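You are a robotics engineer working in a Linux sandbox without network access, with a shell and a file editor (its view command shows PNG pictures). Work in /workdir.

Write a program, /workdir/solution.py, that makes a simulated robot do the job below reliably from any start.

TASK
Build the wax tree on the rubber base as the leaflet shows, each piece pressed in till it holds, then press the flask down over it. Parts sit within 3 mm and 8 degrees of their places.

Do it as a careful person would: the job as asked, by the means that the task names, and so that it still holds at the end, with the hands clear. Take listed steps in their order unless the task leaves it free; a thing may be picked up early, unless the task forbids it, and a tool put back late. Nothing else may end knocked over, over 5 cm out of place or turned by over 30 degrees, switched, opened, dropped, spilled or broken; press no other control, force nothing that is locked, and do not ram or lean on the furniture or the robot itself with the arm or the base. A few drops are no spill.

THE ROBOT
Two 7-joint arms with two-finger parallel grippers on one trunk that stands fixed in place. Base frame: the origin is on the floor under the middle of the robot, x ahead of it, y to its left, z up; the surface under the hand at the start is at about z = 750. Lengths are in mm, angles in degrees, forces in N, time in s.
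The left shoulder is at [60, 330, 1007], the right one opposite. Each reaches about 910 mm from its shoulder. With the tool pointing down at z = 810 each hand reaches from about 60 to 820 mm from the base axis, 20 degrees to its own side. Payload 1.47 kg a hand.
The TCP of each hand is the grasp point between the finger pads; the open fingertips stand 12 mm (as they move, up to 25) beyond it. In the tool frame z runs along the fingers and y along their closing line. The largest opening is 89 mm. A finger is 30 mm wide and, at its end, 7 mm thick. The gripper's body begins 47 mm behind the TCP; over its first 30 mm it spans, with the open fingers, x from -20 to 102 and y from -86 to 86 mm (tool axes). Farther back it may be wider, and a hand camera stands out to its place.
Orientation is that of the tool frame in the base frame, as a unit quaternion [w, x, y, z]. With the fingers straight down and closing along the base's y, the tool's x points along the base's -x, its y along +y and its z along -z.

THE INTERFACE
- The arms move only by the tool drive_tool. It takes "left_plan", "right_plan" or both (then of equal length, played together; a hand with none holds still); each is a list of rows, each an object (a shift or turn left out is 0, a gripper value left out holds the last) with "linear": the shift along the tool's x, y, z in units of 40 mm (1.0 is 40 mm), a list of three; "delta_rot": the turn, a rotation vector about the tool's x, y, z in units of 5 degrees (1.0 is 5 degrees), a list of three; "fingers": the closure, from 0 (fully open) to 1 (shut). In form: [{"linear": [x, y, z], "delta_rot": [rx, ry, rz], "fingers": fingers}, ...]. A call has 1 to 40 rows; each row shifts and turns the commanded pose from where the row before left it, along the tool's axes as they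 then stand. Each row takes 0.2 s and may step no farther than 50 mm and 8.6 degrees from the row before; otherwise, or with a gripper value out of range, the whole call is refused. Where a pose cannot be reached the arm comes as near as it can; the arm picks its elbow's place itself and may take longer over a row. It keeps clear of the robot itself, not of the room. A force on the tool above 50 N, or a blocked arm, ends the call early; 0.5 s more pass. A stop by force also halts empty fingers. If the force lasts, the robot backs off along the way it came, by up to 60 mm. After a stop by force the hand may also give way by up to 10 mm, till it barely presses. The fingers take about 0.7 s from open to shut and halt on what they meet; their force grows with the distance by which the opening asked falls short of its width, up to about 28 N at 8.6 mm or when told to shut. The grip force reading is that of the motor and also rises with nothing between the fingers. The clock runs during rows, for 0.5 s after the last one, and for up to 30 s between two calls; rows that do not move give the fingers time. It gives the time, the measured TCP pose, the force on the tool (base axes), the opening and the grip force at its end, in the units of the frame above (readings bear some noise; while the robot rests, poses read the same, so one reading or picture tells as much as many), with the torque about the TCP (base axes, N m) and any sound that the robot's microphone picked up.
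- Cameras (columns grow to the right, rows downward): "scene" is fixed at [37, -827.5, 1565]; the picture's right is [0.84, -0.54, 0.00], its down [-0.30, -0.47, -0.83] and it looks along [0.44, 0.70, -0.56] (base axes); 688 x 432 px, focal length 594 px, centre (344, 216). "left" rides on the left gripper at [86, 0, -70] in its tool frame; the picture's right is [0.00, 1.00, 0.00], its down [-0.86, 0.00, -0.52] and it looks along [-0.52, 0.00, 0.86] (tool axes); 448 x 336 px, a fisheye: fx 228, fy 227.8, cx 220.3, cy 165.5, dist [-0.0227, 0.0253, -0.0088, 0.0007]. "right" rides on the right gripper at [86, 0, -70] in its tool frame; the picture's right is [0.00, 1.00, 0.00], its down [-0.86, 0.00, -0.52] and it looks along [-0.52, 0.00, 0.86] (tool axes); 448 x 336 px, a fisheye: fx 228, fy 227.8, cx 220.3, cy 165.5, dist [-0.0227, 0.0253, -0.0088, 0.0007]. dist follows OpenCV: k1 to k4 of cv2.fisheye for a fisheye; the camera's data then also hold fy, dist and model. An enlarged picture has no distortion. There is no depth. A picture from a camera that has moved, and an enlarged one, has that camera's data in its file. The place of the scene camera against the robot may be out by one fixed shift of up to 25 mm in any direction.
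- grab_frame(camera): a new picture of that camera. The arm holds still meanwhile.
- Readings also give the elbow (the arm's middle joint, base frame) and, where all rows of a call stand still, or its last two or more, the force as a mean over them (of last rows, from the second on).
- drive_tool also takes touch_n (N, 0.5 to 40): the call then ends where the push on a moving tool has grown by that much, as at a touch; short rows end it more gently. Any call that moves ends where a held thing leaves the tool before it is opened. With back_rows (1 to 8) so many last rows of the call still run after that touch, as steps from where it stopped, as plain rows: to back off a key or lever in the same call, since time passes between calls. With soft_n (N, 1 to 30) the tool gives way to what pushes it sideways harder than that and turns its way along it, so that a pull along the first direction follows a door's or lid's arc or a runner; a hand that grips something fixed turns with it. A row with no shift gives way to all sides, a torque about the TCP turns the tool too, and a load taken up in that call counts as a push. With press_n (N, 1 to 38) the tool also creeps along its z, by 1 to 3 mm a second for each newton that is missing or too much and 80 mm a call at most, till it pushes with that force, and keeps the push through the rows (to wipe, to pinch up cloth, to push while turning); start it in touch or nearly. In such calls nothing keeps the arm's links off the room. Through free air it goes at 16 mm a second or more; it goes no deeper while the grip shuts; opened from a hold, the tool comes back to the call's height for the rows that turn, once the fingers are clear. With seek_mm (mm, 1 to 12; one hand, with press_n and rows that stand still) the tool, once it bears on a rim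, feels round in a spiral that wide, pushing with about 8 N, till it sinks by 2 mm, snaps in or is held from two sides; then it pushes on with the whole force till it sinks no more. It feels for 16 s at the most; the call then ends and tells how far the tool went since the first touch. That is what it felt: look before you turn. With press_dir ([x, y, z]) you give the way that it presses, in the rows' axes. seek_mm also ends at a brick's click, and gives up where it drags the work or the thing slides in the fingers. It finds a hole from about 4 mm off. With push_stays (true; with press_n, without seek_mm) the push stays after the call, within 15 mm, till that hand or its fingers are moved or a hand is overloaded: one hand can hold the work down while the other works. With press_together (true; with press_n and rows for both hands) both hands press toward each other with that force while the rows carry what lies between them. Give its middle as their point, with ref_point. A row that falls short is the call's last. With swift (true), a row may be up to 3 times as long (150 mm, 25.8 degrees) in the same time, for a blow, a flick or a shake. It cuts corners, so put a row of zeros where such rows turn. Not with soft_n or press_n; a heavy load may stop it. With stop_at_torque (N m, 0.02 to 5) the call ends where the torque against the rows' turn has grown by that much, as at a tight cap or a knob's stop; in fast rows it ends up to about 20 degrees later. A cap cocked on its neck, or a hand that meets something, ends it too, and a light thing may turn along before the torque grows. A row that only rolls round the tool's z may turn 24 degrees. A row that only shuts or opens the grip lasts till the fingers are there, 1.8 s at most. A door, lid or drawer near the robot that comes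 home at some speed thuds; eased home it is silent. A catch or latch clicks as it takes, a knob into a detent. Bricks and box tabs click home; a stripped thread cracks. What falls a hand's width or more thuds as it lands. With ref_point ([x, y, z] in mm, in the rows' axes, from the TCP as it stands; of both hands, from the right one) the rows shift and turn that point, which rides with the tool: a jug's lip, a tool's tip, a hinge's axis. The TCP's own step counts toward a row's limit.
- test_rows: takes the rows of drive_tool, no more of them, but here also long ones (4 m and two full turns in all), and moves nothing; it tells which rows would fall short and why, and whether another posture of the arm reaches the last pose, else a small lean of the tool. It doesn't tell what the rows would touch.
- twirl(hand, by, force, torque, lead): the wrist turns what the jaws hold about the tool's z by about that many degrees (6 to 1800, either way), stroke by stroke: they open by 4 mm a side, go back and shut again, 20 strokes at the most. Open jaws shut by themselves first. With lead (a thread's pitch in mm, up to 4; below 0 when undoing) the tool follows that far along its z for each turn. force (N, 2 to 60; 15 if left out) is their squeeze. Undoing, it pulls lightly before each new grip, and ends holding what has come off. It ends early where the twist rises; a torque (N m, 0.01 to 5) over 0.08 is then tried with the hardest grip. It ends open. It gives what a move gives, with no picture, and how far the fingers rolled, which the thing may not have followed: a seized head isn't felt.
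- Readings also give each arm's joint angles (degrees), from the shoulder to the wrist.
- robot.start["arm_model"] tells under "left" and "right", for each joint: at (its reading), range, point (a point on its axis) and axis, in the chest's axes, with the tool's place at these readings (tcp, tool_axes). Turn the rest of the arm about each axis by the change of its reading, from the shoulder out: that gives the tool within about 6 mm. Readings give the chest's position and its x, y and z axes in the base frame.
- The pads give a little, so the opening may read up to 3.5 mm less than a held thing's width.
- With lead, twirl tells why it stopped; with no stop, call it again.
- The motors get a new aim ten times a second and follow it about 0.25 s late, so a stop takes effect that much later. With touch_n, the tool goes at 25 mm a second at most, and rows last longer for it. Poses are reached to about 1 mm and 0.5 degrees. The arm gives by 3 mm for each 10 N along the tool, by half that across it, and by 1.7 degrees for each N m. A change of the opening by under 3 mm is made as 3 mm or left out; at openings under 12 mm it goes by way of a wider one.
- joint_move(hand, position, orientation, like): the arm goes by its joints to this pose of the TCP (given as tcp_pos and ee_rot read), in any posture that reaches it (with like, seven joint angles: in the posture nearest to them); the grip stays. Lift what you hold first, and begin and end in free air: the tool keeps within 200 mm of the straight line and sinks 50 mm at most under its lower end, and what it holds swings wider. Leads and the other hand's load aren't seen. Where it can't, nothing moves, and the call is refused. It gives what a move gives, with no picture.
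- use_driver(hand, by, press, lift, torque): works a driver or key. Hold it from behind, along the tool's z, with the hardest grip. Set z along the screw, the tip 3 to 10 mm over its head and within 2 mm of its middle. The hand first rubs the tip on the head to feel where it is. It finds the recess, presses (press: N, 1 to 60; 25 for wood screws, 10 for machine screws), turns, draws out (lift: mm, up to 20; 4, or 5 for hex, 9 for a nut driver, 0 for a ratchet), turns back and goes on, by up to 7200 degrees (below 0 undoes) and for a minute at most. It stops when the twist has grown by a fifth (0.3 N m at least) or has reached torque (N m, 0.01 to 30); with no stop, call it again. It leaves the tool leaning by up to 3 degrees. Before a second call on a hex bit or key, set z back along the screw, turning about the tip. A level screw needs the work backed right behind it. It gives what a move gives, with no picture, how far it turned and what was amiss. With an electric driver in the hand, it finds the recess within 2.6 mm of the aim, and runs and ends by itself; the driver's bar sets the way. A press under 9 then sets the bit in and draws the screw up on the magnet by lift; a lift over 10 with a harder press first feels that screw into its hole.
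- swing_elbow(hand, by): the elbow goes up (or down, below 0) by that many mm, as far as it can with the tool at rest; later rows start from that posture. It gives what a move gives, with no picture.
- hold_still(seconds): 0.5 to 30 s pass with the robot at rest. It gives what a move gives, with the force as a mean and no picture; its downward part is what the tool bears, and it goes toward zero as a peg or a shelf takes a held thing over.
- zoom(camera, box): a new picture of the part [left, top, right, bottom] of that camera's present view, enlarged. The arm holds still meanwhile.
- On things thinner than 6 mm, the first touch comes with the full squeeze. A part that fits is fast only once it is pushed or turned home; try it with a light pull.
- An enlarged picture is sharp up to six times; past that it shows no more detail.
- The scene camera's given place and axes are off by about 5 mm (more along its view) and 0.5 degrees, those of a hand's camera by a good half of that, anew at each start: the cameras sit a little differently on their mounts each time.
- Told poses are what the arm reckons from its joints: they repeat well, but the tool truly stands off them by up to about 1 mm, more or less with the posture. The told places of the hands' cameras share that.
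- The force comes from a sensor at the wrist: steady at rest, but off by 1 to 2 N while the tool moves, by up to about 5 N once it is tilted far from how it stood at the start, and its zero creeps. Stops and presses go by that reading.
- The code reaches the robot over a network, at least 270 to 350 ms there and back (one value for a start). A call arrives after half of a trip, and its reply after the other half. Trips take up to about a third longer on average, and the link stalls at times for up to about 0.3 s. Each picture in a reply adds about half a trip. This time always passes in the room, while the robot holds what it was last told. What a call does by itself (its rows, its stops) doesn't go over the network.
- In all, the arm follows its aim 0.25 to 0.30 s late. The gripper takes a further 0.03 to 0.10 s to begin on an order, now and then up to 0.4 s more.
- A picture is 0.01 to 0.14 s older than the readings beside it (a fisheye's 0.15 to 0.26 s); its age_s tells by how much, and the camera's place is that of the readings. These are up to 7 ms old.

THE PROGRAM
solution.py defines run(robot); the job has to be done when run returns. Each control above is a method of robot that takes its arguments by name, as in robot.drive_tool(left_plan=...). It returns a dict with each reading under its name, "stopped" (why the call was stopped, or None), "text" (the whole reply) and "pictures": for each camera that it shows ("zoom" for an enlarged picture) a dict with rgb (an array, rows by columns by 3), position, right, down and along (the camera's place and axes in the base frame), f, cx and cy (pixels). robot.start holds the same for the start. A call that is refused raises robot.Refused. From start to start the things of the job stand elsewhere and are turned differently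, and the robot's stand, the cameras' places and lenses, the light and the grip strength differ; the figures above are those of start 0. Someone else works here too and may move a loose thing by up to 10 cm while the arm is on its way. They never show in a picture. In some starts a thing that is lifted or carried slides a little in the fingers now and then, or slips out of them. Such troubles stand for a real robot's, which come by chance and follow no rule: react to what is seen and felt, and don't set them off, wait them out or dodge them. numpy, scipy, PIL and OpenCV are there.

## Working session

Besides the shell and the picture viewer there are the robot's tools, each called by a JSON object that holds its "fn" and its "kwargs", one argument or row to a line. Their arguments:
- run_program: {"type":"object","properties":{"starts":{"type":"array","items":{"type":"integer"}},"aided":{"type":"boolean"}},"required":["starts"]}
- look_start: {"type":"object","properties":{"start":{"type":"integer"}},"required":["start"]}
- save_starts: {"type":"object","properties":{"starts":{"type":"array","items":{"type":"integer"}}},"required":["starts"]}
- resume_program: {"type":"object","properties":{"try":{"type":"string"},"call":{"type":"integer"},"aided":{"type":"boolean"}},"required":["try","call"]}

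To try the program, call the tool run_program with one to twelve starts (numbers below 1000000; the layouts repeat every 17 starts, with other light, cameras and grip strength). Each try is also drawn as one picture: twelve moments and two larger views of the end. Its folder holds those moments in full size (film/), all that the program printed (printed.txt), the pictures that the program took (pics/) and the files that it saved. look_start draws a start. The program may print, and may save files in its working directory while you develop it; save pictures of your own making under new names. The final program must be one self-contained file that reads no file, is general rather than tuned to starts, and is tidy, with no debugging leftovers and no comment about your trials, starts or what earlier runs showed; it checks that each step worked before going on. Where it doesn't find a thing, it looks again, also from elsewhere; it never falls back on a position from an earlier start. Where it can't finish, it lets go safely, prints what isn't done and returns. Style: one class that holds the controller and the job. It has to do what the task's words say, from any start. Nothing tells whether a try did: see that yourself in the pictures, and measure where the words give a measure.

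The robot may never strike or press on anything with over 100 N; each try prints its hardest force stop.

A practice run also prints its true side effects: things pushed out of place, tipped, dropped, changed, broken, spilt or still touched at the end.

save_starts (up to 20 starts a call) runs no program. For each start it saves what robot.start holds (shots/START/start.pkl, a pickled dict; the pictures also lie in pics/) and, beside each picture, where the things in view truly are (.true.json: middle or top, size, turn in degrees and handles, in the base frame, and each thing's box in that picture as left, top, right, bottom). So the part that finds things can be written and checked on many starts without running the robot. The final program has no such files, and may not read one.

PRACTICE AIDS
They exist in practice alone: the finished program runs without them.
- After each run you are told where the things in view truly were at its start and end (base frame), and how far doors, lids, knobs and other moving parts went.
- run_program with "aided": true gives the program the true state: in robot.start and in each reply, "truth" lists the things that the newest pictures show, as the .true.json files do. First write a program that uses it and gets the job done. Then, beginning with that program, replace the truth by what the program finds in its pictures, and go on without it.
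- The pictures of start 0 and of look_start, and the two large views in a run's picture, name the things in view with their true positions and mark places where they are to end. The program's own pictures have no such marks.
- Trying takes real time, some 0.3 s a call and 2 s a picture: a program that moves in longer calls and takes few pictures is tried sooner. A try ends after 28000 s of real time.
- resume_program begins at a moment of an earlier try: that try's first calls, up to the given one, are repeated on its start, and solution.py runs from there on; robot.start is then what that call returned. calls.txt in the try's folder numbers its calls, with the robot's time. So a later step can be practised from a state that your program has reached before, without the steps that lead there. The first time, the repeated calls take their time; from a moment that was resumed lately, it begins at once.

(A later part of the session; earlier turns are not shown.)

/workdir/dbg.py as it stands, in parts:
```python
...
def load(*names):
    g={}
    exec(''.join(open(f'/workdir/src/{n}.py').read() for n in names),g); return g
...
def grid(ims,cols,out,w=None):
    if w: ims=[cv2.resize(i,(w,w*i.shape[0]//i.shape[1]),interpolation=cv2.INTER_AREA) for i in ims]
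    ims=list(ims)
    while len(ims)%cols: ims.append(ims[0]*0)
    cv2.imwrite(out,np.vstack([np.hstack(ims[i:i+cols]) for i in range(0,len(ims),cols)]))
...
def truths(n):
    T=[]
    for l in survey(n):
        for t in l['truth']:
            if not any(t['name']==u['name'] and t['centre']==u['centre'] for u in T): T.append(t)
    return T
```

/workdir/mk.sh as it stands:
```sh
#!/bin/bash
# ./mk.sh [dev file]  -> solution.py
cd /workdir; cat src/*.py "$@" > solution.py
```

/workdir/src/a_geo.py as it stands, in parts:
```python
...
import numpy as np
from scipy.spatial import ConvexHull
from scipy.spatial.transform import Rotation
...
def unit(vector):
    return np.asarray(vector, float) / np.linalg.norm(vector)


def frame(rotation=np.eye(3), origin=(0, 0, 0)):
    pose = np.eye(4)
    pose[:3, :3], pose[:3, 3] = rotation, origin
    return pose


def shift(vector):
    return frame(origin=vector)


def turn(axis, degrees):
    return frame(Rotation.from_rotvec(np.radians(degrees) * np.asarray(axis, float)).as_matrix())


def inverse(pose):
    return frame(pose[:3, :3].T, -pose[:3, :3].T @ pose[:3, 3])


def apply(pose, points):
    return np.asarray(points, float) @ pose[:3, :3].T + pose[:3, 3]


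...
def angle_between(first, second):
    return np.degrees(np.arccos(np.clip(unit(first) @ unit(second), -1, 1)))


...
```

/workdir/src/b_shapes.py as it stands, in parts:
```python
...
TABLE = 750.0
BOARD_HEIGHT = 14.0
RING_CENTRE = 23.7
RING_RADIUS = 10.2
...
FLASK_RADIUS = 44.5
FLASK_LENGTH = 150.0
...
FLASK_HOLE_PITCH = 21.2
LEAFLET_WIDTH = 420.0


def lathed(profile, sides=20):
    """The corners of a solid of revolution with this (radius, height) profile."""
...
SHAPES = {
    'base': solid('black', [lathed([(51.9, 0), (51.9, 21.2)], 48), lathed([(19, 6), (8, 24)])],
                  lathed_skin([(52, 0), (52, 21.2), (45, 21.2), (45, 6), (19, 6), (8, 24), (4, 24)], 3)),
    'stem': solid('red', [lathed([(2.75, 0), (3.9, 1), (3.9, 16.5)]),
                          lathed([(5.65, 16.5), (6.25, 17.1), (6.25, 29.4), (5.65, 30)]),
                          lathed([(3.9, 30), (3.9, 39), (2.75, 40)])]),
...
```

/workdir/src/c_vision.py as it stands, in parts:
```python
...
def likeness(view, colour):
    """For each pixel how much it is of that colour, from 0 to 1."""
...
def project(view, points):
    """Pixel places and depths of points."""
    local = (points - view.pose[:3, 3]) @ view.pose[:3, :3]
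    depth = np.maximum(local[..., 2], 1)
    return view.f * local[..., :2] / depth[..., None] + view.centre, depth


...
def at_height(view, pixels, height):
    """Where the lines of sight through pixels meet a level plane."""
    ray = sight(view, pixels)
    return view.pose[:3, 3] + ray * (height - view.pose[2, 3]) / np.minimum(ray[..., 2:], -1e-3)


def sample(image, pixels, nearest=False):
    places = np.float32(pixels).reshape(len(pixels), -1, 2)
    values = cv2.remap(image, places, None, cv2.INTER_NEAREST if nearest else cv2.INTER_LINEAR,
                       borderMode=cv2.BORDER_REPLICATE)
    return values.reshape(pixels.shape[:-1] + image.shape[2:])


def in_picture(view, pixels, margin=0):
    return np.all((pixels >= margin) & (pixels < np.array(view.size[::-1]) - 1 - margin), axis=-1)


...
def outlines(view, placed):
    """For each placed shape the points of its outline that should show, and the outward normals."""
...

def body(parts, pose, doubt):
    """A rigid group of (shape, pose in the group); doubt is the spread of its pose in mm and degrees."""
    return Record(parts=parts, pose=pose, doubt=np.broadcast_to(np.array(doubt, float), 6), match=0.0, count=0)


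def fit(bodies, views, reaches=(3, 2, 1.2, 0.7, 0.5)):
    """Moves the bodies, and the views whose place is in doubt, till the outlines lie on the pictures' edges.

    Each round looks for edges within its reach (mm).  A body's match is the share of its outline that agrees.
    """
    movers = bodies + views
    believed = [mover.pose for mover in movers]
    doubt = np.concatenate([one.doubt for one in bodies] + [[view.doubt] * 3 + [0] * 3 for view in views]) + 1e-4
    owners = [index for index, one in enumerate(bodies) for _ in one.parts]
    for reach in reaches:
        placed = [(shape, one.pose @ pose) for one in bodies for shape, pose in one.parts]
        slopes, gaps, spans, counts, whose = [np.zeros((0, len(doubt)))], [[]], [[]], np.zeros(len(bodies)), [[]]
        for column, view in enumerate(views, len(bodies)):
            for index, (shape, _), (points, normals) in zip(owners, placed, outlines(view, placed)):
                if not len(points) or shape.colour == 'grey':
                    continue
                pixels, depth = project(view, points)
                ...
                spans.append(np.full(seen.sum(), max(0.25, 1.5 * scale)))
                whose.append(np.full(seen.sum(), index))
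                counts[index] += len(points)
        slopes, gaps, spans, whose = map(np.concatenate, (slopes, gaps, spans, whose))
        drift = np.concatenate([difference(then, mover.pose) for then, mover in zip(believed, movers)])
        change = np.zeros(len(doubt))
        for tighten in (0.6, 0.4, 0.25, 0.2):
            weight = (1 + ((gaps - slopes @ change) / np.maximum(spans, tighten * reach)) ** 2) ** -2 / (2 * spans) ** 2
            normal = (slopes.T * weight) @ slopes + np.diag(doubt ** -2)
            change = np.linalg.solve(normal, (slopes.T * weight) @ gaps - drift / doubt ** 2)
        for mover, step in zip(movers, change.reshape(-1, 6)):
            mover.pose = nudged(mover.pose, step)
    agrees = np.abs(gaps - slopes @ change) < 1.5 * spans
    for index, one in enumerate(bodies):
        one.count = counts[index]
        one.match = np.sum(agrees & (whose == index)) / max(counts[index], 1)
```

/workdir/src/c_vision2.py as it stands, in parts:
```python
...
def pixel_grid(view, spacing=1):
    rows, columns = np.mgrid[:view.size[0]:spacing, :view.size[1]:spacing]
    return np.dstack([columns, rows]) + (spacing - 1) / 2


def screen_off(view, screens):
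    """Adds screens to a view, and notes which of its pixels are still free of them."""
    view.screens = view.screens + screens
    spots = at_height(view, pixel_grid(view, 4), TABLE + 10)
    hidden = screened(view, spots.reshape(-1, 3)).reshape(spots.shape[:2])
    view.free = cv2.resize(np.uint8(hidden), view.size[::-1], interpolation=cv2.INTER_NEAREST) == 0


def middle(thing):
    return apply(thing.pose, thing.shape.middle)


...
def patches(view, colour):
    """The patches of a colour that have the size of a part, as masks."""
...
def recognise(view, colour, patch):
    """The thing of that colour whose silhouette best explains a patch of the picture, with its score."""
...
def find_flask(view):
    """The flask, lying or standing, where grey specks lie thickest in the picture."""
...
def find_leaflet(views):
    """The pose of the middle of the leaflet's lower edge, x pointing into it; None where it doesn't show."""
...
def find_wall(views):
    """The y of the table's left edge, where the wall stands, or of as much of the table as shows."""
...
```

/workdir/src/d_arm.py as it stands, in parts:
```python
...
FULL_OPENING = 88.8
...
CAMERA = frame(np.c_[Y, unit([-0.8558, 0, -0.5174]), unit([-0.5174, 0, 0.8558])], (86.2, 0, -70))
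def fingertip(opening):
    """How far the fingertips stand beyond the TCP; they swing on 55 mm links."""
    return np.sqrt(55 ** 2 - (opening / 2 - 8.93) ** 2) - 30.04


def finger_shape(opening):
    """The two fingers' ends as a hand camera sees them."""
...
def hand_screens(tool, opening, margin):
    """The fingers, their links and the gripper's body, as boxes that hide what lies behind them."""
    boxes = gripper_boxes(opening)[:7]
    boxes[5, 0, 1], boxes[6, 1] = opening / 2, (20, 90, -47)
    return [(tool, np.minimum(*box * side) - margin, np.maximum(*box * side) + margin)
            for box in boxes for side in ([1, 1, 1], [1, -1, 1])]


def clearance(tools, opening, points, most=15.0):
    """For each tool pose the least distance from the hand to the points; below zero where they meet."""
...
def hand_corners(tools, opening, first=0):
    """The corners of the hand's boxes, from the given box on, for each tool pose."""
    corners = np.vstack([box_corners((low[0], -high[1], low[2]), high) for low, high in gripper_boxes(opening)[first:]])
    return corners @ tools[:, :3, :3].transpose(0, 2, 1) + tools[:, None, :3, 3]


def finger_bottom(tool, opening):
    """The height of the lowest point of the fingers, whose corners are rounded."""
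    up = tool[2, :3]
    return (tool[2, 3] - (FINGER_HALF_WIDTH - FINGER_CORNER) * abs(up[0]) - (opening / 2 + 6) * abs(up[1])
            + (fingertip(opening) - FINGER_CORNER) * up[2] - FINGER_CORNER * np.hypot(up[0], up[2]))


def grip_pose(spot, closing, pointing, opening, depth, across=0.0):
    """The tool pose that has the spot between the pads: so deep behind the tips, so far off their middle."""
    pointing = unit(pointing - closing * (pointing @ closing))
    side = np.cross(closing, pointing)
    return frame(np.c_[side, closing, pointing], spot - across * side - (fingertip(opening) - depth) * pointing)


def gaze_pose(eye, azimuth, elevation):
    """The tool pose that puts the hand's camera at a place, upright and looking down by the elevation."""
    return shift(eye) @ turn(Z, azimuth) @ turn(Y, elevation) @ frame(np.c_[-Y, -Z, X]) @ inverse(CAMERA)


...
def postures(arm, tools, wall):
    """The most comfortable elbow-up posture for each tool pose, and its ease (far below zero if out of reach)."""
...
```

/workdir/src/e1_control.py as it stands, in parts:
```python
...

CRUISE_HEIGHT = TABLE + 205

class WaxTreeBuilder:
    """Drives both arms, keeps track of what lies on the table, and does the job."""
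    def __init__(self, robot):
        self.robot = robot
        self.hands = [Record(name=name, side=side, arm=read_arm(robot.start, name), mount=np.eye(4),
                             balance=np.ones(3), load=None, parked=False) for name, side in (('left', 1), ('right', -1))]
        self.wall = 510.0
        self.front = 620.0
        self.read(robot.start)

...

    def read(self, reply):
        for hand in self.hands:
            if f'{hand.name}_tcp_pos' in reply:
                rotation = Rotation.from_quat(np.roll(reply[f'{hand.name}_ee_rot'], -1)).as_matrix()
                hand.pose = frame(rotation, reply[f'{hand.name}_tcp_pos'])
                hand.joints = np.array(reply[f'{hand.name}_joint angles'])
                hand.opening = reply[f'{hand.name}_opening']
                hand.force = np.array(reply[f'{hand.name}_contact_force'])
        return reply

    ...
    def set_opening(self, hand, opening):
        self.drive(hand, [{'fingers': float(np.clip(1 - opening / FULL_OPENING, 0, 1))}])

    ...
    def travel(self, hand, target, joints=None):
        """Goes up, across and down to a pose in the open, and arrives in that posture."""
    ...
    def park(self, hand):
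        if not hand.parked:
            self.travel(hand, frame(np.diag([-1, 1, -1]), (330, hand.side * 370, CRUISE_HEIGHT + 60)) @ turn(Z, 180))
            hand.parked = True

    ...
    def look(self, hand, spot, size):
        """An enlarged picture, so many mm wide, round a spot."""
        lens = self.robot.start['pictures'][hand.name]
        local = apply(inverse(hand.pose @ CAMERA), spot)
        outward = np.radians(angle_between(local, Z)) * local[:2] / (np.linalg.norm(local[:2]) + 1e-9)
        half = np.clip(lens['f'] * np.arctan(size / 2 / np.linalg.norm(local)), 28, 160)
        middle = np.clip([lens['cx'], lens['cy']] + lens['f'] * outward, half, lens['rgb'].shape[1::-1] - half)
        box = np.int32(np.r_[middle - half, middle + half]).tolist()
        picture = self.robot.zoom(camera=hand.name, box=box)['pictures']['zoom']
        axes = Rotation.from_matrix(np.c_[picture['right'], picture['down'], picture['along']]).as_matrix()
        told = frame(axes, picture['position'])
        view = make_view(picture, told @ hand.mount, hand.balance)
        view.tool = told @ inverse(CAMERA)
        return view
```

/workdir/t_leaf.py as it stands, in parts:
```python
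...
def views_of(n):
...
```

View /workdir/v/a.png

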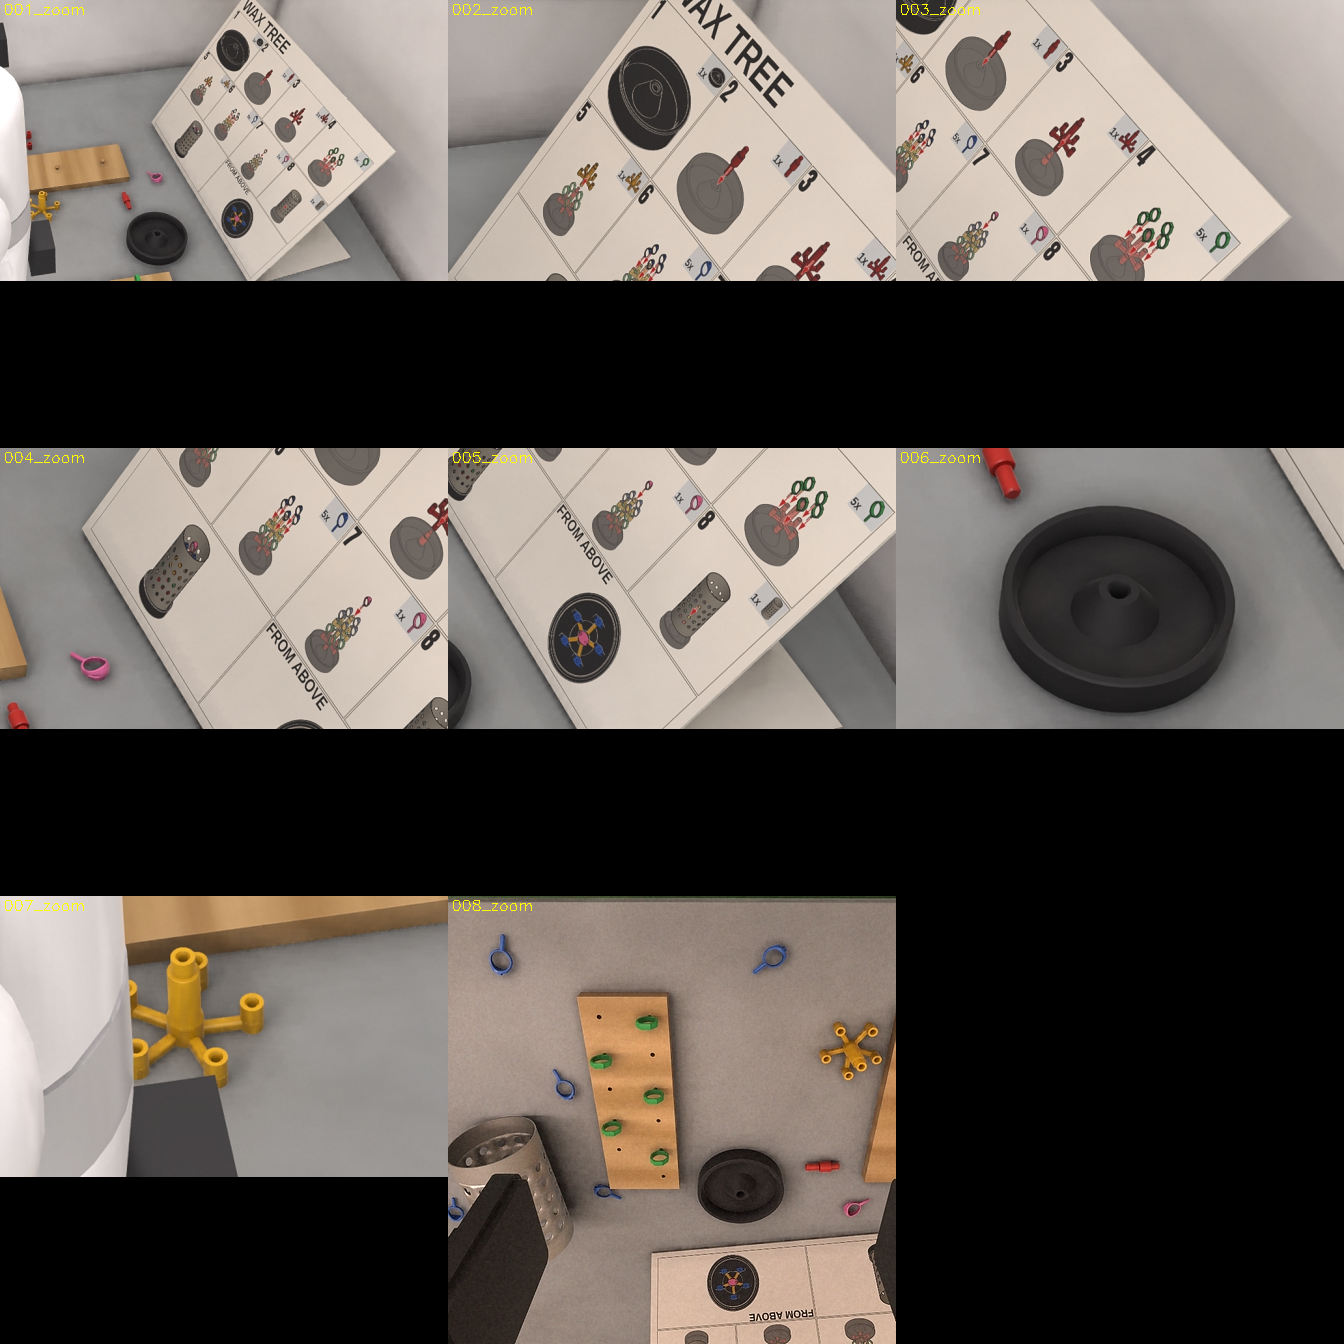

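```bash
cd /workdir && python3 - <<'E'
import re
p='src/c_vision.py'; s=open(p).read()
s=s.replace('''def body(parts, pose, doubt):
    """A rigid group of (shape, pose in the group); doubt is the spread of its pose in mm and degrees."""
    return Record(parts=parts, pose=pose, doubt=np.broadcast_to(np.array(doubt, float), 6), match=0.0, count=0)
''','''def body(parts, pose, doubt, axes=np.eye(3)):
    """A rigid group of (shape, pose in the group); doubt is the spread of its pose, in mm and degrees along the axes."""
    return Record(parts=parts, pose=pose, doubt=np.broadcast_to(np.array(doubt, float), 6), axes=axes, match=0.0, count=0)
''')
s=s.replace('''    owners = [index''','''    axes = block_diag(*[one.axes for one in bodies for _ in range(2)], np.eye(6 * len(views)))
    trust = axes @ np.diag(doubt ** -2) @ axes.T
    owners = [index''')
s=s.replace('''            normal = (slopes.T * weight) @ slopes + np.diag(doubt ** -2)
            change = np.linalg.solve(normal, (slopes.T * weight) @ gaps - drift / doubt ** 2)
''','''            change = np.linalg.solve((slopes.T * weight) @ slopes + trust, (slopes.T * weight) @ gaps - trust @ drift)
''')
open(p,'w').write(s)
p='src/a_geo.py'; s=open(p).read()
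s=s.replace('from scipy.spatial import ConvexHull','from scipy.linalg import block_diag\nfrom scipy.spatial import ConvexHull')
open(p,'w').write(s)
E
cat > t_board.py <<'E'
from t_leaf import *
leaf=pickle.load(open('leaf.pkl','rb')); ims=[]
for n in range(17):
    W=[v for v in views_of(n) if v.l['name']=='survey']
    for v in W: screen_off(v,[(leaf[n]@turn(Y,20),np.array([-8,-215,-5]),np.array([5,215,310]))])
    xs,ys=np.arange(200,950,3.),np.arange(-400,680,3.)
    spots=np.dstack(np.broadcast_arrays(xs[:,None],ys,764.))
    yes=0;cnt=0
    for v in W:
        px=[project(v,spots-d*Z)[0] for d in (0,14)]
        ok=in_picture(v,px[0])*sample(np.float32(v.free),px[0])
        yes=yes+ok*np.minimum(*[sample(likeness(v,'wood'),p) for p in px]); cnt=cnt+ok
    m=np.uint8(yes/np.maximum(cnt,.5)>.35)
    m=cv2.morphologyEx(m,cv2.MORPH_OPEN,np.ones((3,3)))
    im=cv2.cvtColor(np.uint8(255*yes/np.maximum(cnt,.5)),cv2.COLOR_GRAY2BGR); im[cnt<.5]=(80,0,0)
    out=[]
    for c in cv2.findContours(m,cv2.RETR_EXTERNAL,cv2.CHAIN_APPROX_SIMPLE)[0]:
        if cv2.contourArea(c)*9>3000:
            r=cv2.minAreaRect(c); cv2.polylines(im,[np.int32(cv2.boxPoints(r))],True,(0,0,255),1); out.append((round(200+3*r[0][1]),round(-400+3*r[0][0]),sorted(np.int32(3*np.array(r[1])+3).tolist())))
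    print(n,out,[(t['name'],t['centre'],t['size']) for t in truths(n) if 'board' in t['name']],find_wall(W))
    ims.append(im[::-1,::-1].copy())
grid(ims,5,'v/a.png',300)
E
python3 t_board.py
```

```text
0 [(534, 351, [94, 223]), (534, 0, [84, 240])] [] 584.0
1 [(650, 345, [96, 225]), (586, -1, [87, 240])] [] 586.0
2 [(635, 410, [93, 219]), (635, 100, [84, 243])] [] 638.0
3 [(538, 360, [96, 222]), (536, 50, [87, 243])] [] 638.0
4 [(639, 253, [96, 224]), (586, -102, [87, 244])] [] 488.0
5 [(617, 363, [95, 229]), (586, -1, [87, 240])] [] 588.0
6 [(660, 295, [95, 225]), (638, -52, [87, 243])] [] 538.0
7 [(537, 390, [95, 227]), (498, 38, [89, 247])] [] 638.0
8 [(610, 265, [94, 224]), (582, -50, [84, 240])] [] 534.0
9 [(535, 312, [95, 223]), (536, 2, [87, 243])] [] 588.0
10 [(685, -42, [88, 243]), (645, 299, [95, 224])] [] 536.0
11 [(484, 362, [93, 222]), (485, 52, [84, 243])] [] 638.0
12 [(536, -52, [87, 243]), (520, 268, [94, 224])] [] 536.0
13 [(636, 48, [84, 240]), (617, 408, [95, 228])] [] 634.0
14 [(580, 26, [88, 241]), (525, 323, [95, 224])] [('pattern board', [580.0, 27.0, 757.0], [84.0, 240.0, 14.0]), ('tier board', [524.0, 323.0, 760.0], [90.0, 220.0, 21.0])] 584.0
15 [(456, 262, [94, 227]), (452, -49, [87, 243])] [] 536.0
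16 [(609, 291, [106, 224]), (584, -50, [84, 243])] [] 538.0
```

View /workdir/v/a.png

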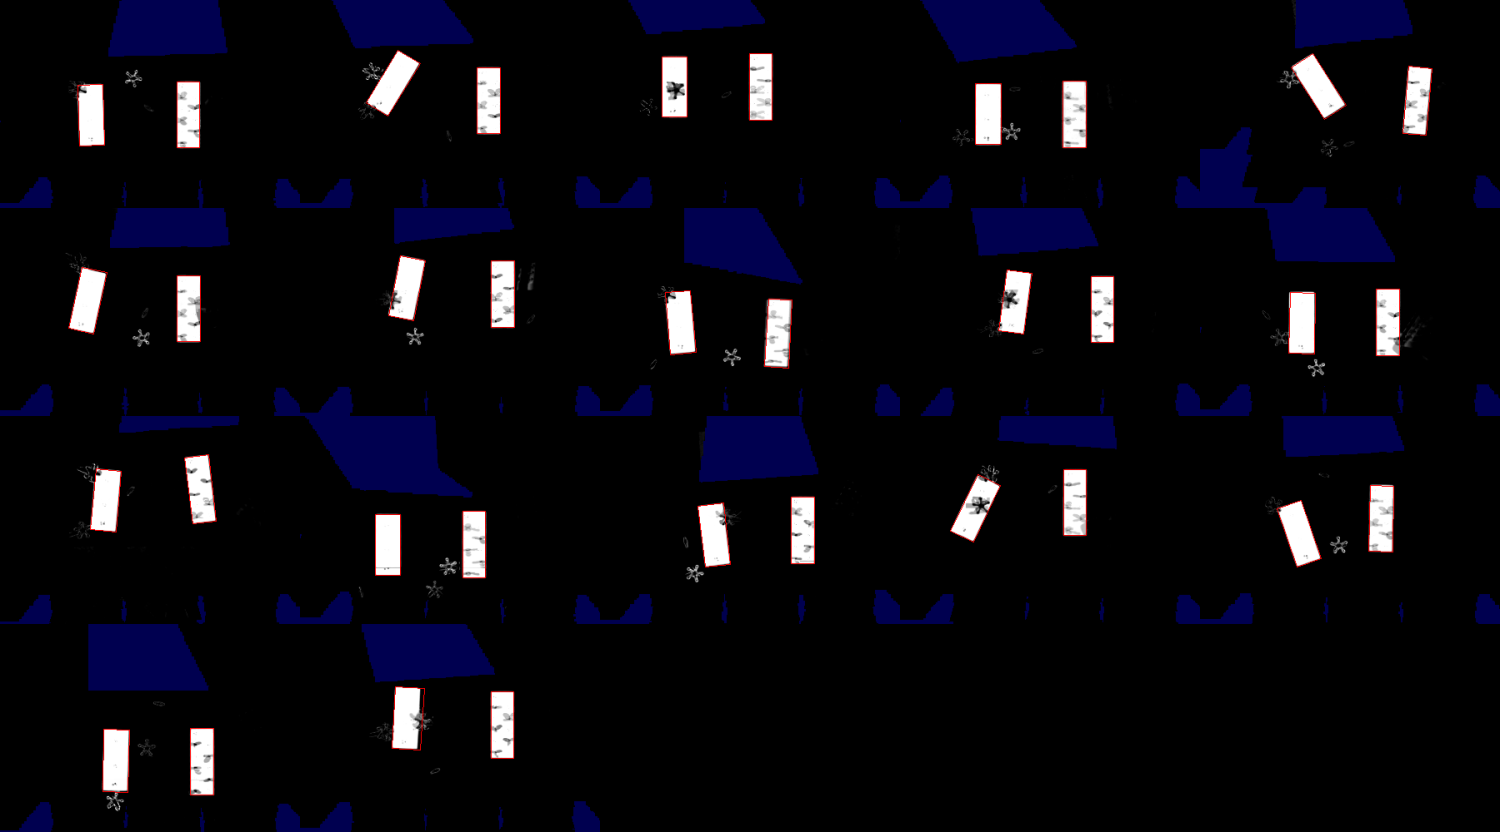

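```bash
cd /workdir && cat >> src/c_vision2.py <<'E'
MAP_CELL = 3.0
MAP = np.dstack(np.broadcast_arrays(np.arange(200, 950, MAP_CELL)[:, None], np.arange(-450, 680, MAP_CELL), TABLE + BOARD_HEIGHT))


def wood_in(view):
    """For each cell of the map how much a board shows there, and whether the cell is in view."""
    top, foot = project(view, MAP)[0], project(view, MAP - BOARD_HEIGHT * Z)[0]
    shown = in_picture(view, top) * in_picture(view, foot) * sample(np.float32(view.free), top) > 0.9
    return shown * np.minimum(sample(likeness(view, 'wood'), top), sample(likeness(view, 'wood'), foot)), shown


def board_cells(wood):
    """The cells of the map that the boards cover, filled in where things stand on them."""
    solid_wood = cv2.morphologyEx(np.uint8(wood > 0.35), cv2.MORPH_OPEN, np.ones((4, 4)), anchor=(1, 1))
    cells = np.zeros(wood.shape, np.uint8)
    for contour in cv2.findContours(solid_wood, cv2.RETR_EXTERNAL, cv2.CHAIN_APPROX_SIMPLE)[0]:
        if cv2.contourArea(contour) * MAP_CELL ** 2 > 1500:
            cv2.fillConvexPoly(cells, cv2.convexHull(contour), 1)
    return cells > 0


E
sed -i 's/np.ones((4, 4)), anchor=(1, 1))/np.ones((5, 5)))/' src/c_vision2.py
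cat > src/d_grasp.py <<'E'
# ---------------------------------------------------------------- grasps

RINGS = ('band', 'signet', 'dome')


def lowest(thing):
    return apply(thing.pose, thing.shape.points)[:, 2].min()


def grasp_record(tool, spot, width, merit, spare=7.0, rests=False):
    """A grasp: the fingers come with so much to spare, and rest on what the thing lies on or not."""
    return Record(tool=tool, spot=spot, width=width, opening=width + spare, merit=merit, rests=rests)


def low_grasps(thing, spot, forward, width, pitches, offsets, merit):
    """Grasps of a lying thing with the fingertips beside it on the table; the camera is on the forward side."""
    found, floor = [], lowest(thing)
    closing = np.cross(forward, Z)
    for pitch in pitches:
        pointing = -np.cos(np.radians(pitch)) * Z - np.sin(np.radians(pitch)) * forward
        for across in offsets:
            tool = grip_pose(spot, closing, pointing, width, 0, across)
            tool = shift((floor + 0.3 - finger_bottom(tool, width)) / pointing[2] * pointing) @ tool
            depth = fingertip(width) - apply(inverse(tool), spot)[2]
            if depth > 2:
                found.append(grasp_record(tool, spot, width, merit(pitch, across) + min(depth, 4), rests=True))
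    return found


def ring_grasps(thing):
    """A standing ring is taken by its faces, a lying one across its middle."""
    normal, _, axis = thing.pose[:3, :3].T
    centre = apply(thing.pose, RING_CENTRE * Z)
    if axis[2] > 0.7:
        level = unit(normal * [1, 1, 0])
        return [grasp_record(grip_pose(centre, side * level, apply(turn(side * level, pitch), -Z), 5.4, depth, across),
                             centre, 5.4, 4 + 0.3 * depth - 0.25 * abs(across) - 0.1 * abs(pitch), spare=9)
                for side in (1, -1) for pitch in (0, -15, 15, -30, 30) for across in (0, -4, 4, -8, 8) for depth in (3, 0, -3)]
    rolls = (0, -45, 45) if thing.kind == 'band' else (0, -12, 12, -24, 24, -33, 33, -42, 42)
    return [grasp for roll in rolls for grasp in low_grasps(
        thing, centre, apply(turn(Z, roll), unit(axis * [1, 1, 0])), 2 * RING_RADIUS, (0, -5, 6, 12, 20), (0, -4, 4, -8, 8, -10, 10),
        lambda pitch, across: -0.04 * abs(roll) - 0.015 * across ** 2 - 0.03 * abs(pitch - 5))]


def trunk_grasps(thing, heights):
    """Grasps of a round trunk from its upper end, with the fingertips at one of these heights on it."""
    axis = thing.pose[:3, 2]
    found = []
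    for yaw in range(0, 360, 12):
        closing = apply(frame(thing.pose[:3, :3]) @ turn(Z, yaw), Y)
        for height in heights:
            for pitch in (0, 15, 30):
                spot = apply(thing.pose, (height + 6) * Z)
                tool = grip_pose(spot, closing, apply(turn(closing, pitch), -axis), 12.7, 6)
                found.append(grasp_record(tool, spot, 12.7, 5 - 0.1 * pitch - 0.1 * (height - heights[0]), spare=10))
    return found


def flask_grasps(thing):
    """Grasps of the flask's wall at either end: one finger inside, one outside."""
    found = []
    for end in (thing.pose, thing.pose @ shift(FLASK_LENGTH * Z) @ turn(X, 180)):
        for yaw in range(0, 360, 15):
            place = end @ turn(Z, yaw)
            for side in (1, -1):
                for pitch in (0, -15, 15, -30, 30):
                    spot = apply(place, (FLASK_RADIUS - 0.7, 0, 10))
                    pointing = apply(frame(place[:3, :3]) @ turn(X, pitch), Z)
                    found.append(grasp_record(grip_pose(spot, side * place[:3, 0], pointing, 4, 12), spot, 4,
                                              4 - 0.1 * abs(pitch) + 2 * max(place[2, 0], abs(place[2, 2])), spare=16))
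    return found


def grasps(thing):
    """All the ways to take a thing as it lies."""
    axis = thing.pose[:3, 2]
    if thing.kind in RINGS:
        return ring_grasps(thing)
    if thing.kind == 'flask':
        return flask_grasps(thing)
    if thing.kind == 'stem' and axis[2] < 0.7:
        return low_grasps(thing, apply(thing.pose, 24 * Z), unit(axis * [1, 1, 0]), 12.5, (0, 25, 35, 45, 55), (0, 5, 8, 10),
                          lambda pitch, across: -0.02 * across ** 2 - 0.05 * abs(pitch - 40))
    return trunk_grasps(thing, (18, 21) if thing.kind == 'stem' else (22, 27))


E
python3 - <<'E'
p='/workdir/src/e1_control.py'; s=open(p).read()
s=s.replace('''        self.wall = 510.0
        self.front = 620.0
''','''        self.wall = 480.0
        self.front = 620.0
        self.leaflet = None
        self.wood = np.zeros(MAP.shape[:2])
        self.things = []
        self.tree = None
''')
s=s.replace('''        view.tool = told @ inverse(CAMERA)
''','''        view.tool = told @ inverse(CAMERA)
        screen_off(view, hand_screens(view.tool, hand.opening, 0.7))
''')
s=s.replace("CRUISE_HEIGHT = TABLE + 205","CRUISE_HEIGHT = TABLE + 215")
open(p,'w').write(s)
E
cat > src/e2_map.py <<'E'

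    def calibrate(self, hand):
        """Balances the camera's colours on the table, and finds its place on the hand from the fingertips."""
        view = self.look(hand, apply(hand.pose @ CAMERA, 300 * Z), 600)
        spots = at_height(view, pixel_grid(view), TABLE)
        red, blue = np.median(view.hue[(np.abs(spots[..., 0] - 580) < 90) & view.free], axis=0)
        hand.balance = hand.balance / 3 / np.array([red, 1 - red - blue, blue])
        self.set_opening(hand, 20)
        view = self.look(hand, apply(hand.pose, 12 * Z), 70)
        view.screens, view.doubt, told = [], 3.0, view.pose
        fit([body([(finger_shape(hand.opening), np.eye(4))], view.tool, 0)], [view], (4, 3, 2, 1.2, 0.7, 0.5))
        hand.mount = hand.mount @ inverse(told) @ view.pose
        hand.calibrated = True

    def fixed_screens(self):
        """The leaflet and the tree: what shows there is no loose part."""
        screens = [] if self.leaflet is None else [(self.leaflet @ turn(Y, LEAFLET_LEAN), *LEAFLET_BOX)]
        for shape, pose in self.tree.parts[1:] if self.tree else []:
            screens.append((self.tree.pose @ pose, shape.points.min(axis=0) - 4, shape.points.max(axis=0) + 4))
        return screens

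    def sightings(self, view, flask):
        """The loose things that a view shows."""
        screen_off(view, self.fixed_screens())
        wanted = self.wanted()
        colours = {SHAPES[kind].colour for kind in wanted} - {'grey'}
        seen = [recognise(view, colour, patch) for colour in sorted(colours) for patch in patches(view, colour)]
        seen += [find_flask(view)] if flask else []
        return [thing for thing in seen if thing.kind in wanted and thing.score > LEAST_SCORE[thing.shape.colour]]

    def wanted(self):
        """The kinds of the parts that are still loose."""
        return BUILD_ORDER[len(self.tree.parts) if self.tree else 0:]

    def survey(self, offset=(0, 0, 0)):
        """Looks over the whole table and makes the map anew."""
        views = []
        for hand in self.hands[::-1]:
            self.park(self.other(hand))
            for x, y, elevation in SURVEY[hand.name]:
                eye = np.minimum(np.add((x, y, SURVEY_HEIGHT), offset), [np.inf, self.wall - 120, np.inf])
                self.travel(hand, gaze_pose(eye, 0, elevation))
                if not hand.calibrated:
                    self.calibrate(hand)
                self.set_opening(hand, FULL_OPENING)
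                views.append(self.look(hand, apply(hand.pose @ CAMERA, 300 * Z), 600))
        self.leaflet = find_leaflet(views)
        if self.leaflet is not None:
            self.front = apply(self.leaflet, [(0, -LEAFLET_WIDTH / 2, 0), (0, LEAFLET_WIDTH / 2, 0)])[:, 0].min() - 50
        seen = [thing for view in views for thing in self.sightings(view, flask=True)]
        self.wall = find_wall(views)
        wood, shown = np.sum([wood_in(view) for view in views], axis=0)
        self.wood = wood / np.maximum(shown, 1)
        self.things = []
        for thing in sorted(seen, key=lambda thing: -thing.score):
            alike = [other for other in self.things if other.shape.colour == thing.shape.colour]
            if (sum(other.kind == thing.kind for other in alike) < self.wanted().count(thing.kind)
                    and all(np.linalg.norm((middle(other) - middle(thing))[:2]) > 22 for other in alike)):
                self.things.append(thing)

    def refresh(self, view):
        """Renews the part of the map that a view shows."""
        def shown(thing):
            pixels = project(view, apply(thing.pose, thing.shape.skin[::10]))[0]
            return in_picture(view, pixels).all() and sample(np.float32(view.free), pixels).mean() > 0.7

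        seen = [thing for thing in self.sightings(view, flask=False) if shown(thing)]
        self.things = seen + [thing for thing in self.things if thing.kind == 'flask' or not (shown(thing) or any(
            other.shape.colour == thing.shape.colour and np.linalg.norm(middle(other) - middle(thing)) < 20 for other in seen))]
        wood, cells = wood_in(view)
        self.wood[cells] = wood[cells]
        for thing in seen:
            self.settle(thing, view)

    def settle(self, thing, view):
        """Slides a thing along the line of sight till it rests on the table or a board, where it nearly does."""
        cell = np.int32(np.clip(np.round((middle(thing) - MAP[0, 0])[:2] / MAP_CELL), 0, np.array(MAP.shape[:2]) - 1))
        on_board = board_cells(self.wood)[tuple(cell)]
        rests = TABLE + (5 if thing.kind == 'band' and thing.pose[2, 2] > 0.7 else BOARD_HEIGHT) * on_board
        if 'tier' in thing.kind:
            rests = TABLE + BOARD_HEIGHT * (lowest(thing) > TABLE + BOARD_HEIGHT / 2)
            if abs(rests - lowest(thing)) > 5 or 5 < angle_between(thing.pose[:3, 2], Z) < 45:
                return
        ray = middle(thing) - view.pose[:3, 3]
        thing.pose = shift(ray * (rests - lowest(thing)) / ray[2]) @ thing.pose

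    def overlook(self, hand, spot):
        """Takes the hand's camera to a place over a spot; tells whether it could."""
        eyes = [(np.array([*spot[:2], LOOK_HEIGHT]) - apply(turn(Z, azimuth), away * X), azimuth)
                for away in (0, 60, 130, 200) for azimuth in range(0, 360, 30)]
        tools = np.array([gaze_pose(eye, azimuth, 90 - angle_between(spot - eye, -Z)) for eye, azimuth in eyes])
        joints, comfort = postures(hand.arm, tools, self.wall)
        merit = (np.minimum(comfort, 15) - 0.05 * np.linalg.norm([eye - spot for eye, _ in eyes], axis=1)
                 - 0.02 * np.abs(joints - hand.joints).max(axis=1) - 1000 * (self.room(tools, FULL_OPENING, self.obstacles(), 30) < 25))
        return merit.max() > -100 and self.travel(hand, tools[merit.argmax()], joints[merit.argmax()])

    def obstacles(self, without=None):
        """Points all over what stands on the table."""
        clouds = [apply(thing.pose, thing.shape.skin) for thing in self.things if thing is not without]
        boards = board_cells(self.wood)
        rims = boards & ~(cv2.erode(np.uint8(boards), np.ones((3, 3))) > 0)
        clouds += [MAP[boards]] + [MAP[rims] - depth * Z for depth in (4, 8, 12)]
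        if self.tree:
            clouds += [apply(self.tree.pose @ pose, shape.skin) for shape, pose in self.tree.parts]
        return np.vstack(clouds)

    def room(self, tools, opening, points, most=6.0):
        """For each tool pose the least distance from the hand to the points, the table, the leaflet and the wall."""
        corners = hand_corners(tools, opening, first=4)
        least = np.minimum(corners[..., 2] - TABLE - 3, self.wall - 15 - corners[..., 1]).min(axis=1)
        if self.leaflet is not None:
            face = apply(inverse(self.leaflet @ turn(Y, LEAFLET_LEAN)), hand_corners(tools, opening))
            least = np.minimum(least, np.max([-10 - face[..., 0], np.abs(face[..., 1]) - LEAFLET_WIDTH / 2 - 60], axis=0).min(axis=1))
        near = np.linalg.norm(points - tools[:, :3, 3].mean(axis=0), axis=1) < 330 + np.ptp(tools[:, :3, 3], axis=0).max()
        free = least > 0
        least[free] = np.minimum(least[free], clearance(tools[free], opening, points[near], most))
        return least
E
python3 - <<'E'
p='/workdir/src/e1_control.py'; s=open(p).read()
s=s.replace('''CRUISE_HEIGHT = TABLE + 215
''','''BUILD_ORDER = ['base', 'stem', 'red tier', *['band'] * 5, 'yellow tier', *['signet'] * 5, 'dome', 'flask']
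CRUISE_HEIGHT = TABLE + 215
LOOK_HEIGHT = TABLE + 320
SURVEY_HEIGHT = TABLE + 330
# Camera places (x, y) and elevations from which the whole table shows.
SURVEY = {'right': [(620, -180, 87), (450, -180, 105)],
          'left': [(620, 90, 87), (450, 90, 105), (450, 360, 105), (620, 360, 87)]}
LEAST_SCORE = {'black': 0.3, 'red': 0.25, 'yellow': 0.3, 'green': 0.25, 'blue': 0.1, 'pink': 0.25, 'grey': 0.3}
''')
s=s.replace("balance=np.ones(3), load=None, parked=False) for","balance=np.ones(3), calibrated=False, load=None, parked=False)\n                      for")
s=s.replace('''    def read(self, reply):''','''    def other(self, hand):
        return self.hands[hand is self.hands[0]]

    def read(self, reply):''')
open(p,'w').write(s)
p='/workdir/src/b_shapes.py'; s=open(p).read()
s=s.replace('''LEAFLET_WIDTH = 420.0
''','''LEAFLET_WIDTH = 420.0
LEAFLET_LEAN = 20.0
LEAFLET_BOX = np.array([(-8, -215, -5), (5, 215, 310)])
''')
open(p,'w').write(s)
E
cat > dev/harness.py <<'E'


import time, pickle, traceback
np.set_printoptions(precision=2, suppress=True, linewidth=170)
LOG = open('log.txt', 'w')
STATE = Record(t=0, n=0, truth=[], pics=0, save=True, calls=0)
def say(*a):
    print('[%d %.0f]' % (STATE.calls, STATE.t), *a, file=LOG); LOG.flush()
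def overlay_save(view, placed, tag):
    k = 2
    im = cv2.resize(view.rgb[:, :, ::-1].copy(), None, fx=k, fy=k, interpolation=cv2.INTER_CUBIC)
    for o in (outlines(view, placed) if placed else []):
        if len(o[0]):
            for u, v in project(view, o[0])[0]: cv2.circle(im, (int((u + .5) * k), int((v + .5) * k)), 1, (255, 255, 0), -1)
    STATE.pics += 1
    cv2.putText(im, '%d c%d %s' % (STATE.pics, STATE.calls, tag), (5, 25), 0, .9, (0, 255, 255), 2)
    cv2.imwrite('o%03d.jpg' % STATE.pics, im, [1, 85])
def watch(robot):
    for name in ('drive_tool', 'joint_move', 'zoom', 'grab_frame', 'hold_still', 'swing_elbow'):
        def wrap(f, name=name):
            def g(**k):
                try: r = f(**k)
                except robot.Refused as e:
                    say('REFUSED', name, str(e)[:300]); raise
                STATE.calls += 1; STATE.t = r.get('time_s', STATE.t); STATE.last = r
                if r.get('truth'): STATE.truth = r['truth']
                if r.get('stopped'): say('  stopped', name, r['stopped'][:200])
                for line in r.get('text', '').split('\n'):
                    if 'sound' in line.lower() or 'heard' in line.lower(): say('  ', line[:200])
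                return r
            return g
        setattr(robot, name, wrap(getattr(robot, name)))
def describe(t):
    return '%s %s tilt %.0f s%.2f m%.2f' % (t.kind, middle(t), angle_between(t.pose[:3, 2], Z), t.score, t.match)
E
cat > dev/t2.py <<'E'
def run(robot):
    watch(robot); b=WaxTreeBuilder(robot); L,R=b.hands
    t=time.time(); b.survey(); say('survey',time.time()-t,b.wall,b.front)
    for t in sorted(b.things,key=lambda t:t.kind): say(describe(t))
    for kind in ('base','stem','red tier','yellow tier','dome'):
        t=[t for t in b.things if t.kind==kind]
        if not t: say('missing',kind); continue
        h=L if middle(t[0])[1]>-60 else R
        b.park(b.other(h))
        ok=b.overlook(h,middle(t[0])); v=b.look(h,middle(t[0]),190); b.refresh(v)
        say(kind,ok,[describe(t) for t in b.things if t.kind==kind],[u['centre'] for u in STATE.truth if kind.split()[0] in u['name']])
        overlay_save(v,[(t.shape,t.pose) for t in b.things if t.kind!='flask'],kind)
    for t in sorted(b.things,key=lambda t:t.kind): say(describe(t))
E
./mk.sh dev/harness.py dev/t2.py; python3 -c "import solution"; rm -f log.txt
```

```text
(no output)
```

{"fn": "run_program", "kwargs": {
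  "starts": [0,4],
  "aided": true
}}

```text
start 0: the program ran to its end; ended at 102 s after 58 calls; force stops 0; side effects: none; picture: runs/012_start0/film.png
truly, at the start (base frame, mm): rubber sprue base middle [449.0, 167.0, 762.0], turned -129.0 degrees; wax stem middle [558.0, 143.0, 756.0], turned -123.0 degrees; red wax tier middle [628.0, 396.0, 792.0], turned -129.0 degrees; wax band middle [435.0, 24.0, 772.0], turned -90.0 degrees; wax band middle [475.0, -24.0, 772.0], turned -90.0 degrees; wax band middle [515.0, 24.0, 772.0], turned -90.0 degrees; wax band middle [555.0, -24.0, 772.0], turned -90.0 degrees; wax band middle [595.0, 24.0, 772.0], turned -90.0 degrees; yellow wax tier middle [668.0, 202.0, 773.0], turned -43.0 degrees; wax signet middle [691.0, 112.0, 753.0], turned -30.0 degrees; wax signet middle [378.0, 341.0, 753.0], turned 105.0 degrees; wax signet middle [695.0, 44.0, 753.0], turned 95.0 degrees; wax signet middle [397.0, -51.0, 753.0], turned -148.0 degrees; wax signet middle [577.0, 215.0, 753.0], turned 152.0 degrees; wax dome middle [511.0, -55.0, 754.0], turned -112.0 degrees; perforated flask middle [614.0, -151.0, 794.0], turned 53.0 degrees
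truly, at the end (base frame, mm): rubber sprue base middle [449.0, 167.0, 762.0], turned -129.0 degrees; wax stem middle [558.0, 143.0, 756.0], turned -123.0 degrees; red wax tier middle [628.0, 396.0, 792.0], turned -129.0 degrees; wax band middle [435.0, 24.0, 772.0], turned -90.0 degrees; wax band middle [475.0, -24.0, 772.0], turned -90.0 degrees; wax band middle [515.0, 24.0, 772.0], turned -90.0 degrees; wax band middle [555.0, -24.0, 772.0], turned -90.0 degrees; wax band middle [595.0, 24.0, 772.0], turned -90.0 degrees; yellow wax tier middle [668.0, 202.0, 773.0], turned -43.0 degrees; wax signet middle [378.0, 341.0, 753.0], turned 105.0 degrees; wax signet middle [397.0, -51.0, 753.0], turned -148.0 degrees; wax signet middle [577.0, 215.0, 753.0], turned 152.0 degrees; wax dome middle [511.0, -55.0, 754.0], turned -112.0 degrees; perforated flask middle [614.0, -151.0, 794.0], turned 53.0 degrees; pattern board middle [535.0, 0.0, 757.0], turned -90.0 degrees; white order box left lid wing middle [424.0, -411.0, 751.0], turned to 0.0 degrees (shut 90.0, open 0.0)
truly, parts that move: white order box left lid wing turns from 90 (shut) to 0 (open) degrees: 0 at the start, 0 to 0 on the way, 0 at the end

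start 4: the program ran to its end; ended at 109 s after 60 calls; force stops 0; side effects: none; picture: runs/012_start4/film.png
truly, at the start (base frame, mm): rubber sprue base middle [628.0, 33.0, 762.0], turned -95.0 degrees; wax stem middle [429.0, 141.0, 756.0], turned -71.0 degrees; red wax tier middle [416.0, 213.0, 778.0], turned 101.0 degrees; wax band middle [488.0, -70.0, 772.0], turned -95.0 degrees; wax band middle [523.0, -122.0, 772.0], turned -95.0 degrees; wax band middle [568.0, -78.0, 772.0], turned -95.0 degrees; wax band middle [603.0, -129.0, 772.0], turned -95.0 degrees; wax band middle [647.0, -85.0, 772.0], turned -95.0 degrees; yellow wax tier middle [659.0, 360.0, 778.0], turned 12.0 degrees; wax signet middle [432.0, 62.0, 753.0], turned -54.0 degrees; wax signet middle [517.0, 113.0, 753.0], turned 95.0 degrees; wax signet middle [537.0, 11.0, 753.0], turned -30.0 degrees; wax signet middle [461.0, -268.0, 753.0], turned -35.0 degrees; wax signet middle [736.0, 98.0, 753.0], turned 84.0 degrees; wax dome middle [473.0, -196.0, 754.0], turned 137.0 degrees; perforated flask middle [650.0, -259.0, 794.0], turned -138.0 degrees
truly, at the end (base frame, mm): rubber sprue base middle [628.0, 33.0, 762.0], turned -95.0 degrees; wax stem middle [429.0, 141.0, 756.0], turned -71.0 degrees; red wax tier middle [416.0, 213.0, 778.0], turned 101.0 degrees; wax band middle [488.0, -70.0, 772.0], turned -95.0 degrees; wax band middle [523.0, -122.0, 772.0], turned -95.0 degrees; wax band middle [568.0, -78.0, 772.0], turned -95.0 degrees; wax band middle [603.0, -129.0, 772.0], turned -95.0 degrees; wax band middle [647.0, -85.0, 772.0], turned -95.0 degrees; yellow wax tier middle [659.0, 360.0, 778.0], turned 12.0 degrees; wax signet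 middle [432.0, 62.0, 753.0], turned -54.0 degrees; wax signet middle [517.0, 113.0, 753.0], turned 95.0 degrees; wax signet middle [537.0, 11.0, 753.0], turned -30.0 degrees; wax signet middle [461.0, -268.0, 753.0], turned -35.0 degrees; wax signet middle [736.0, 98.0, 753.0], turned 84.0 degrees; wax dome middle [473.0, -196.0, 754.0], turned 137.0 degrees; perforated flask middle [650.0, -259.0, 794.0], turned -138.0 degrees
```

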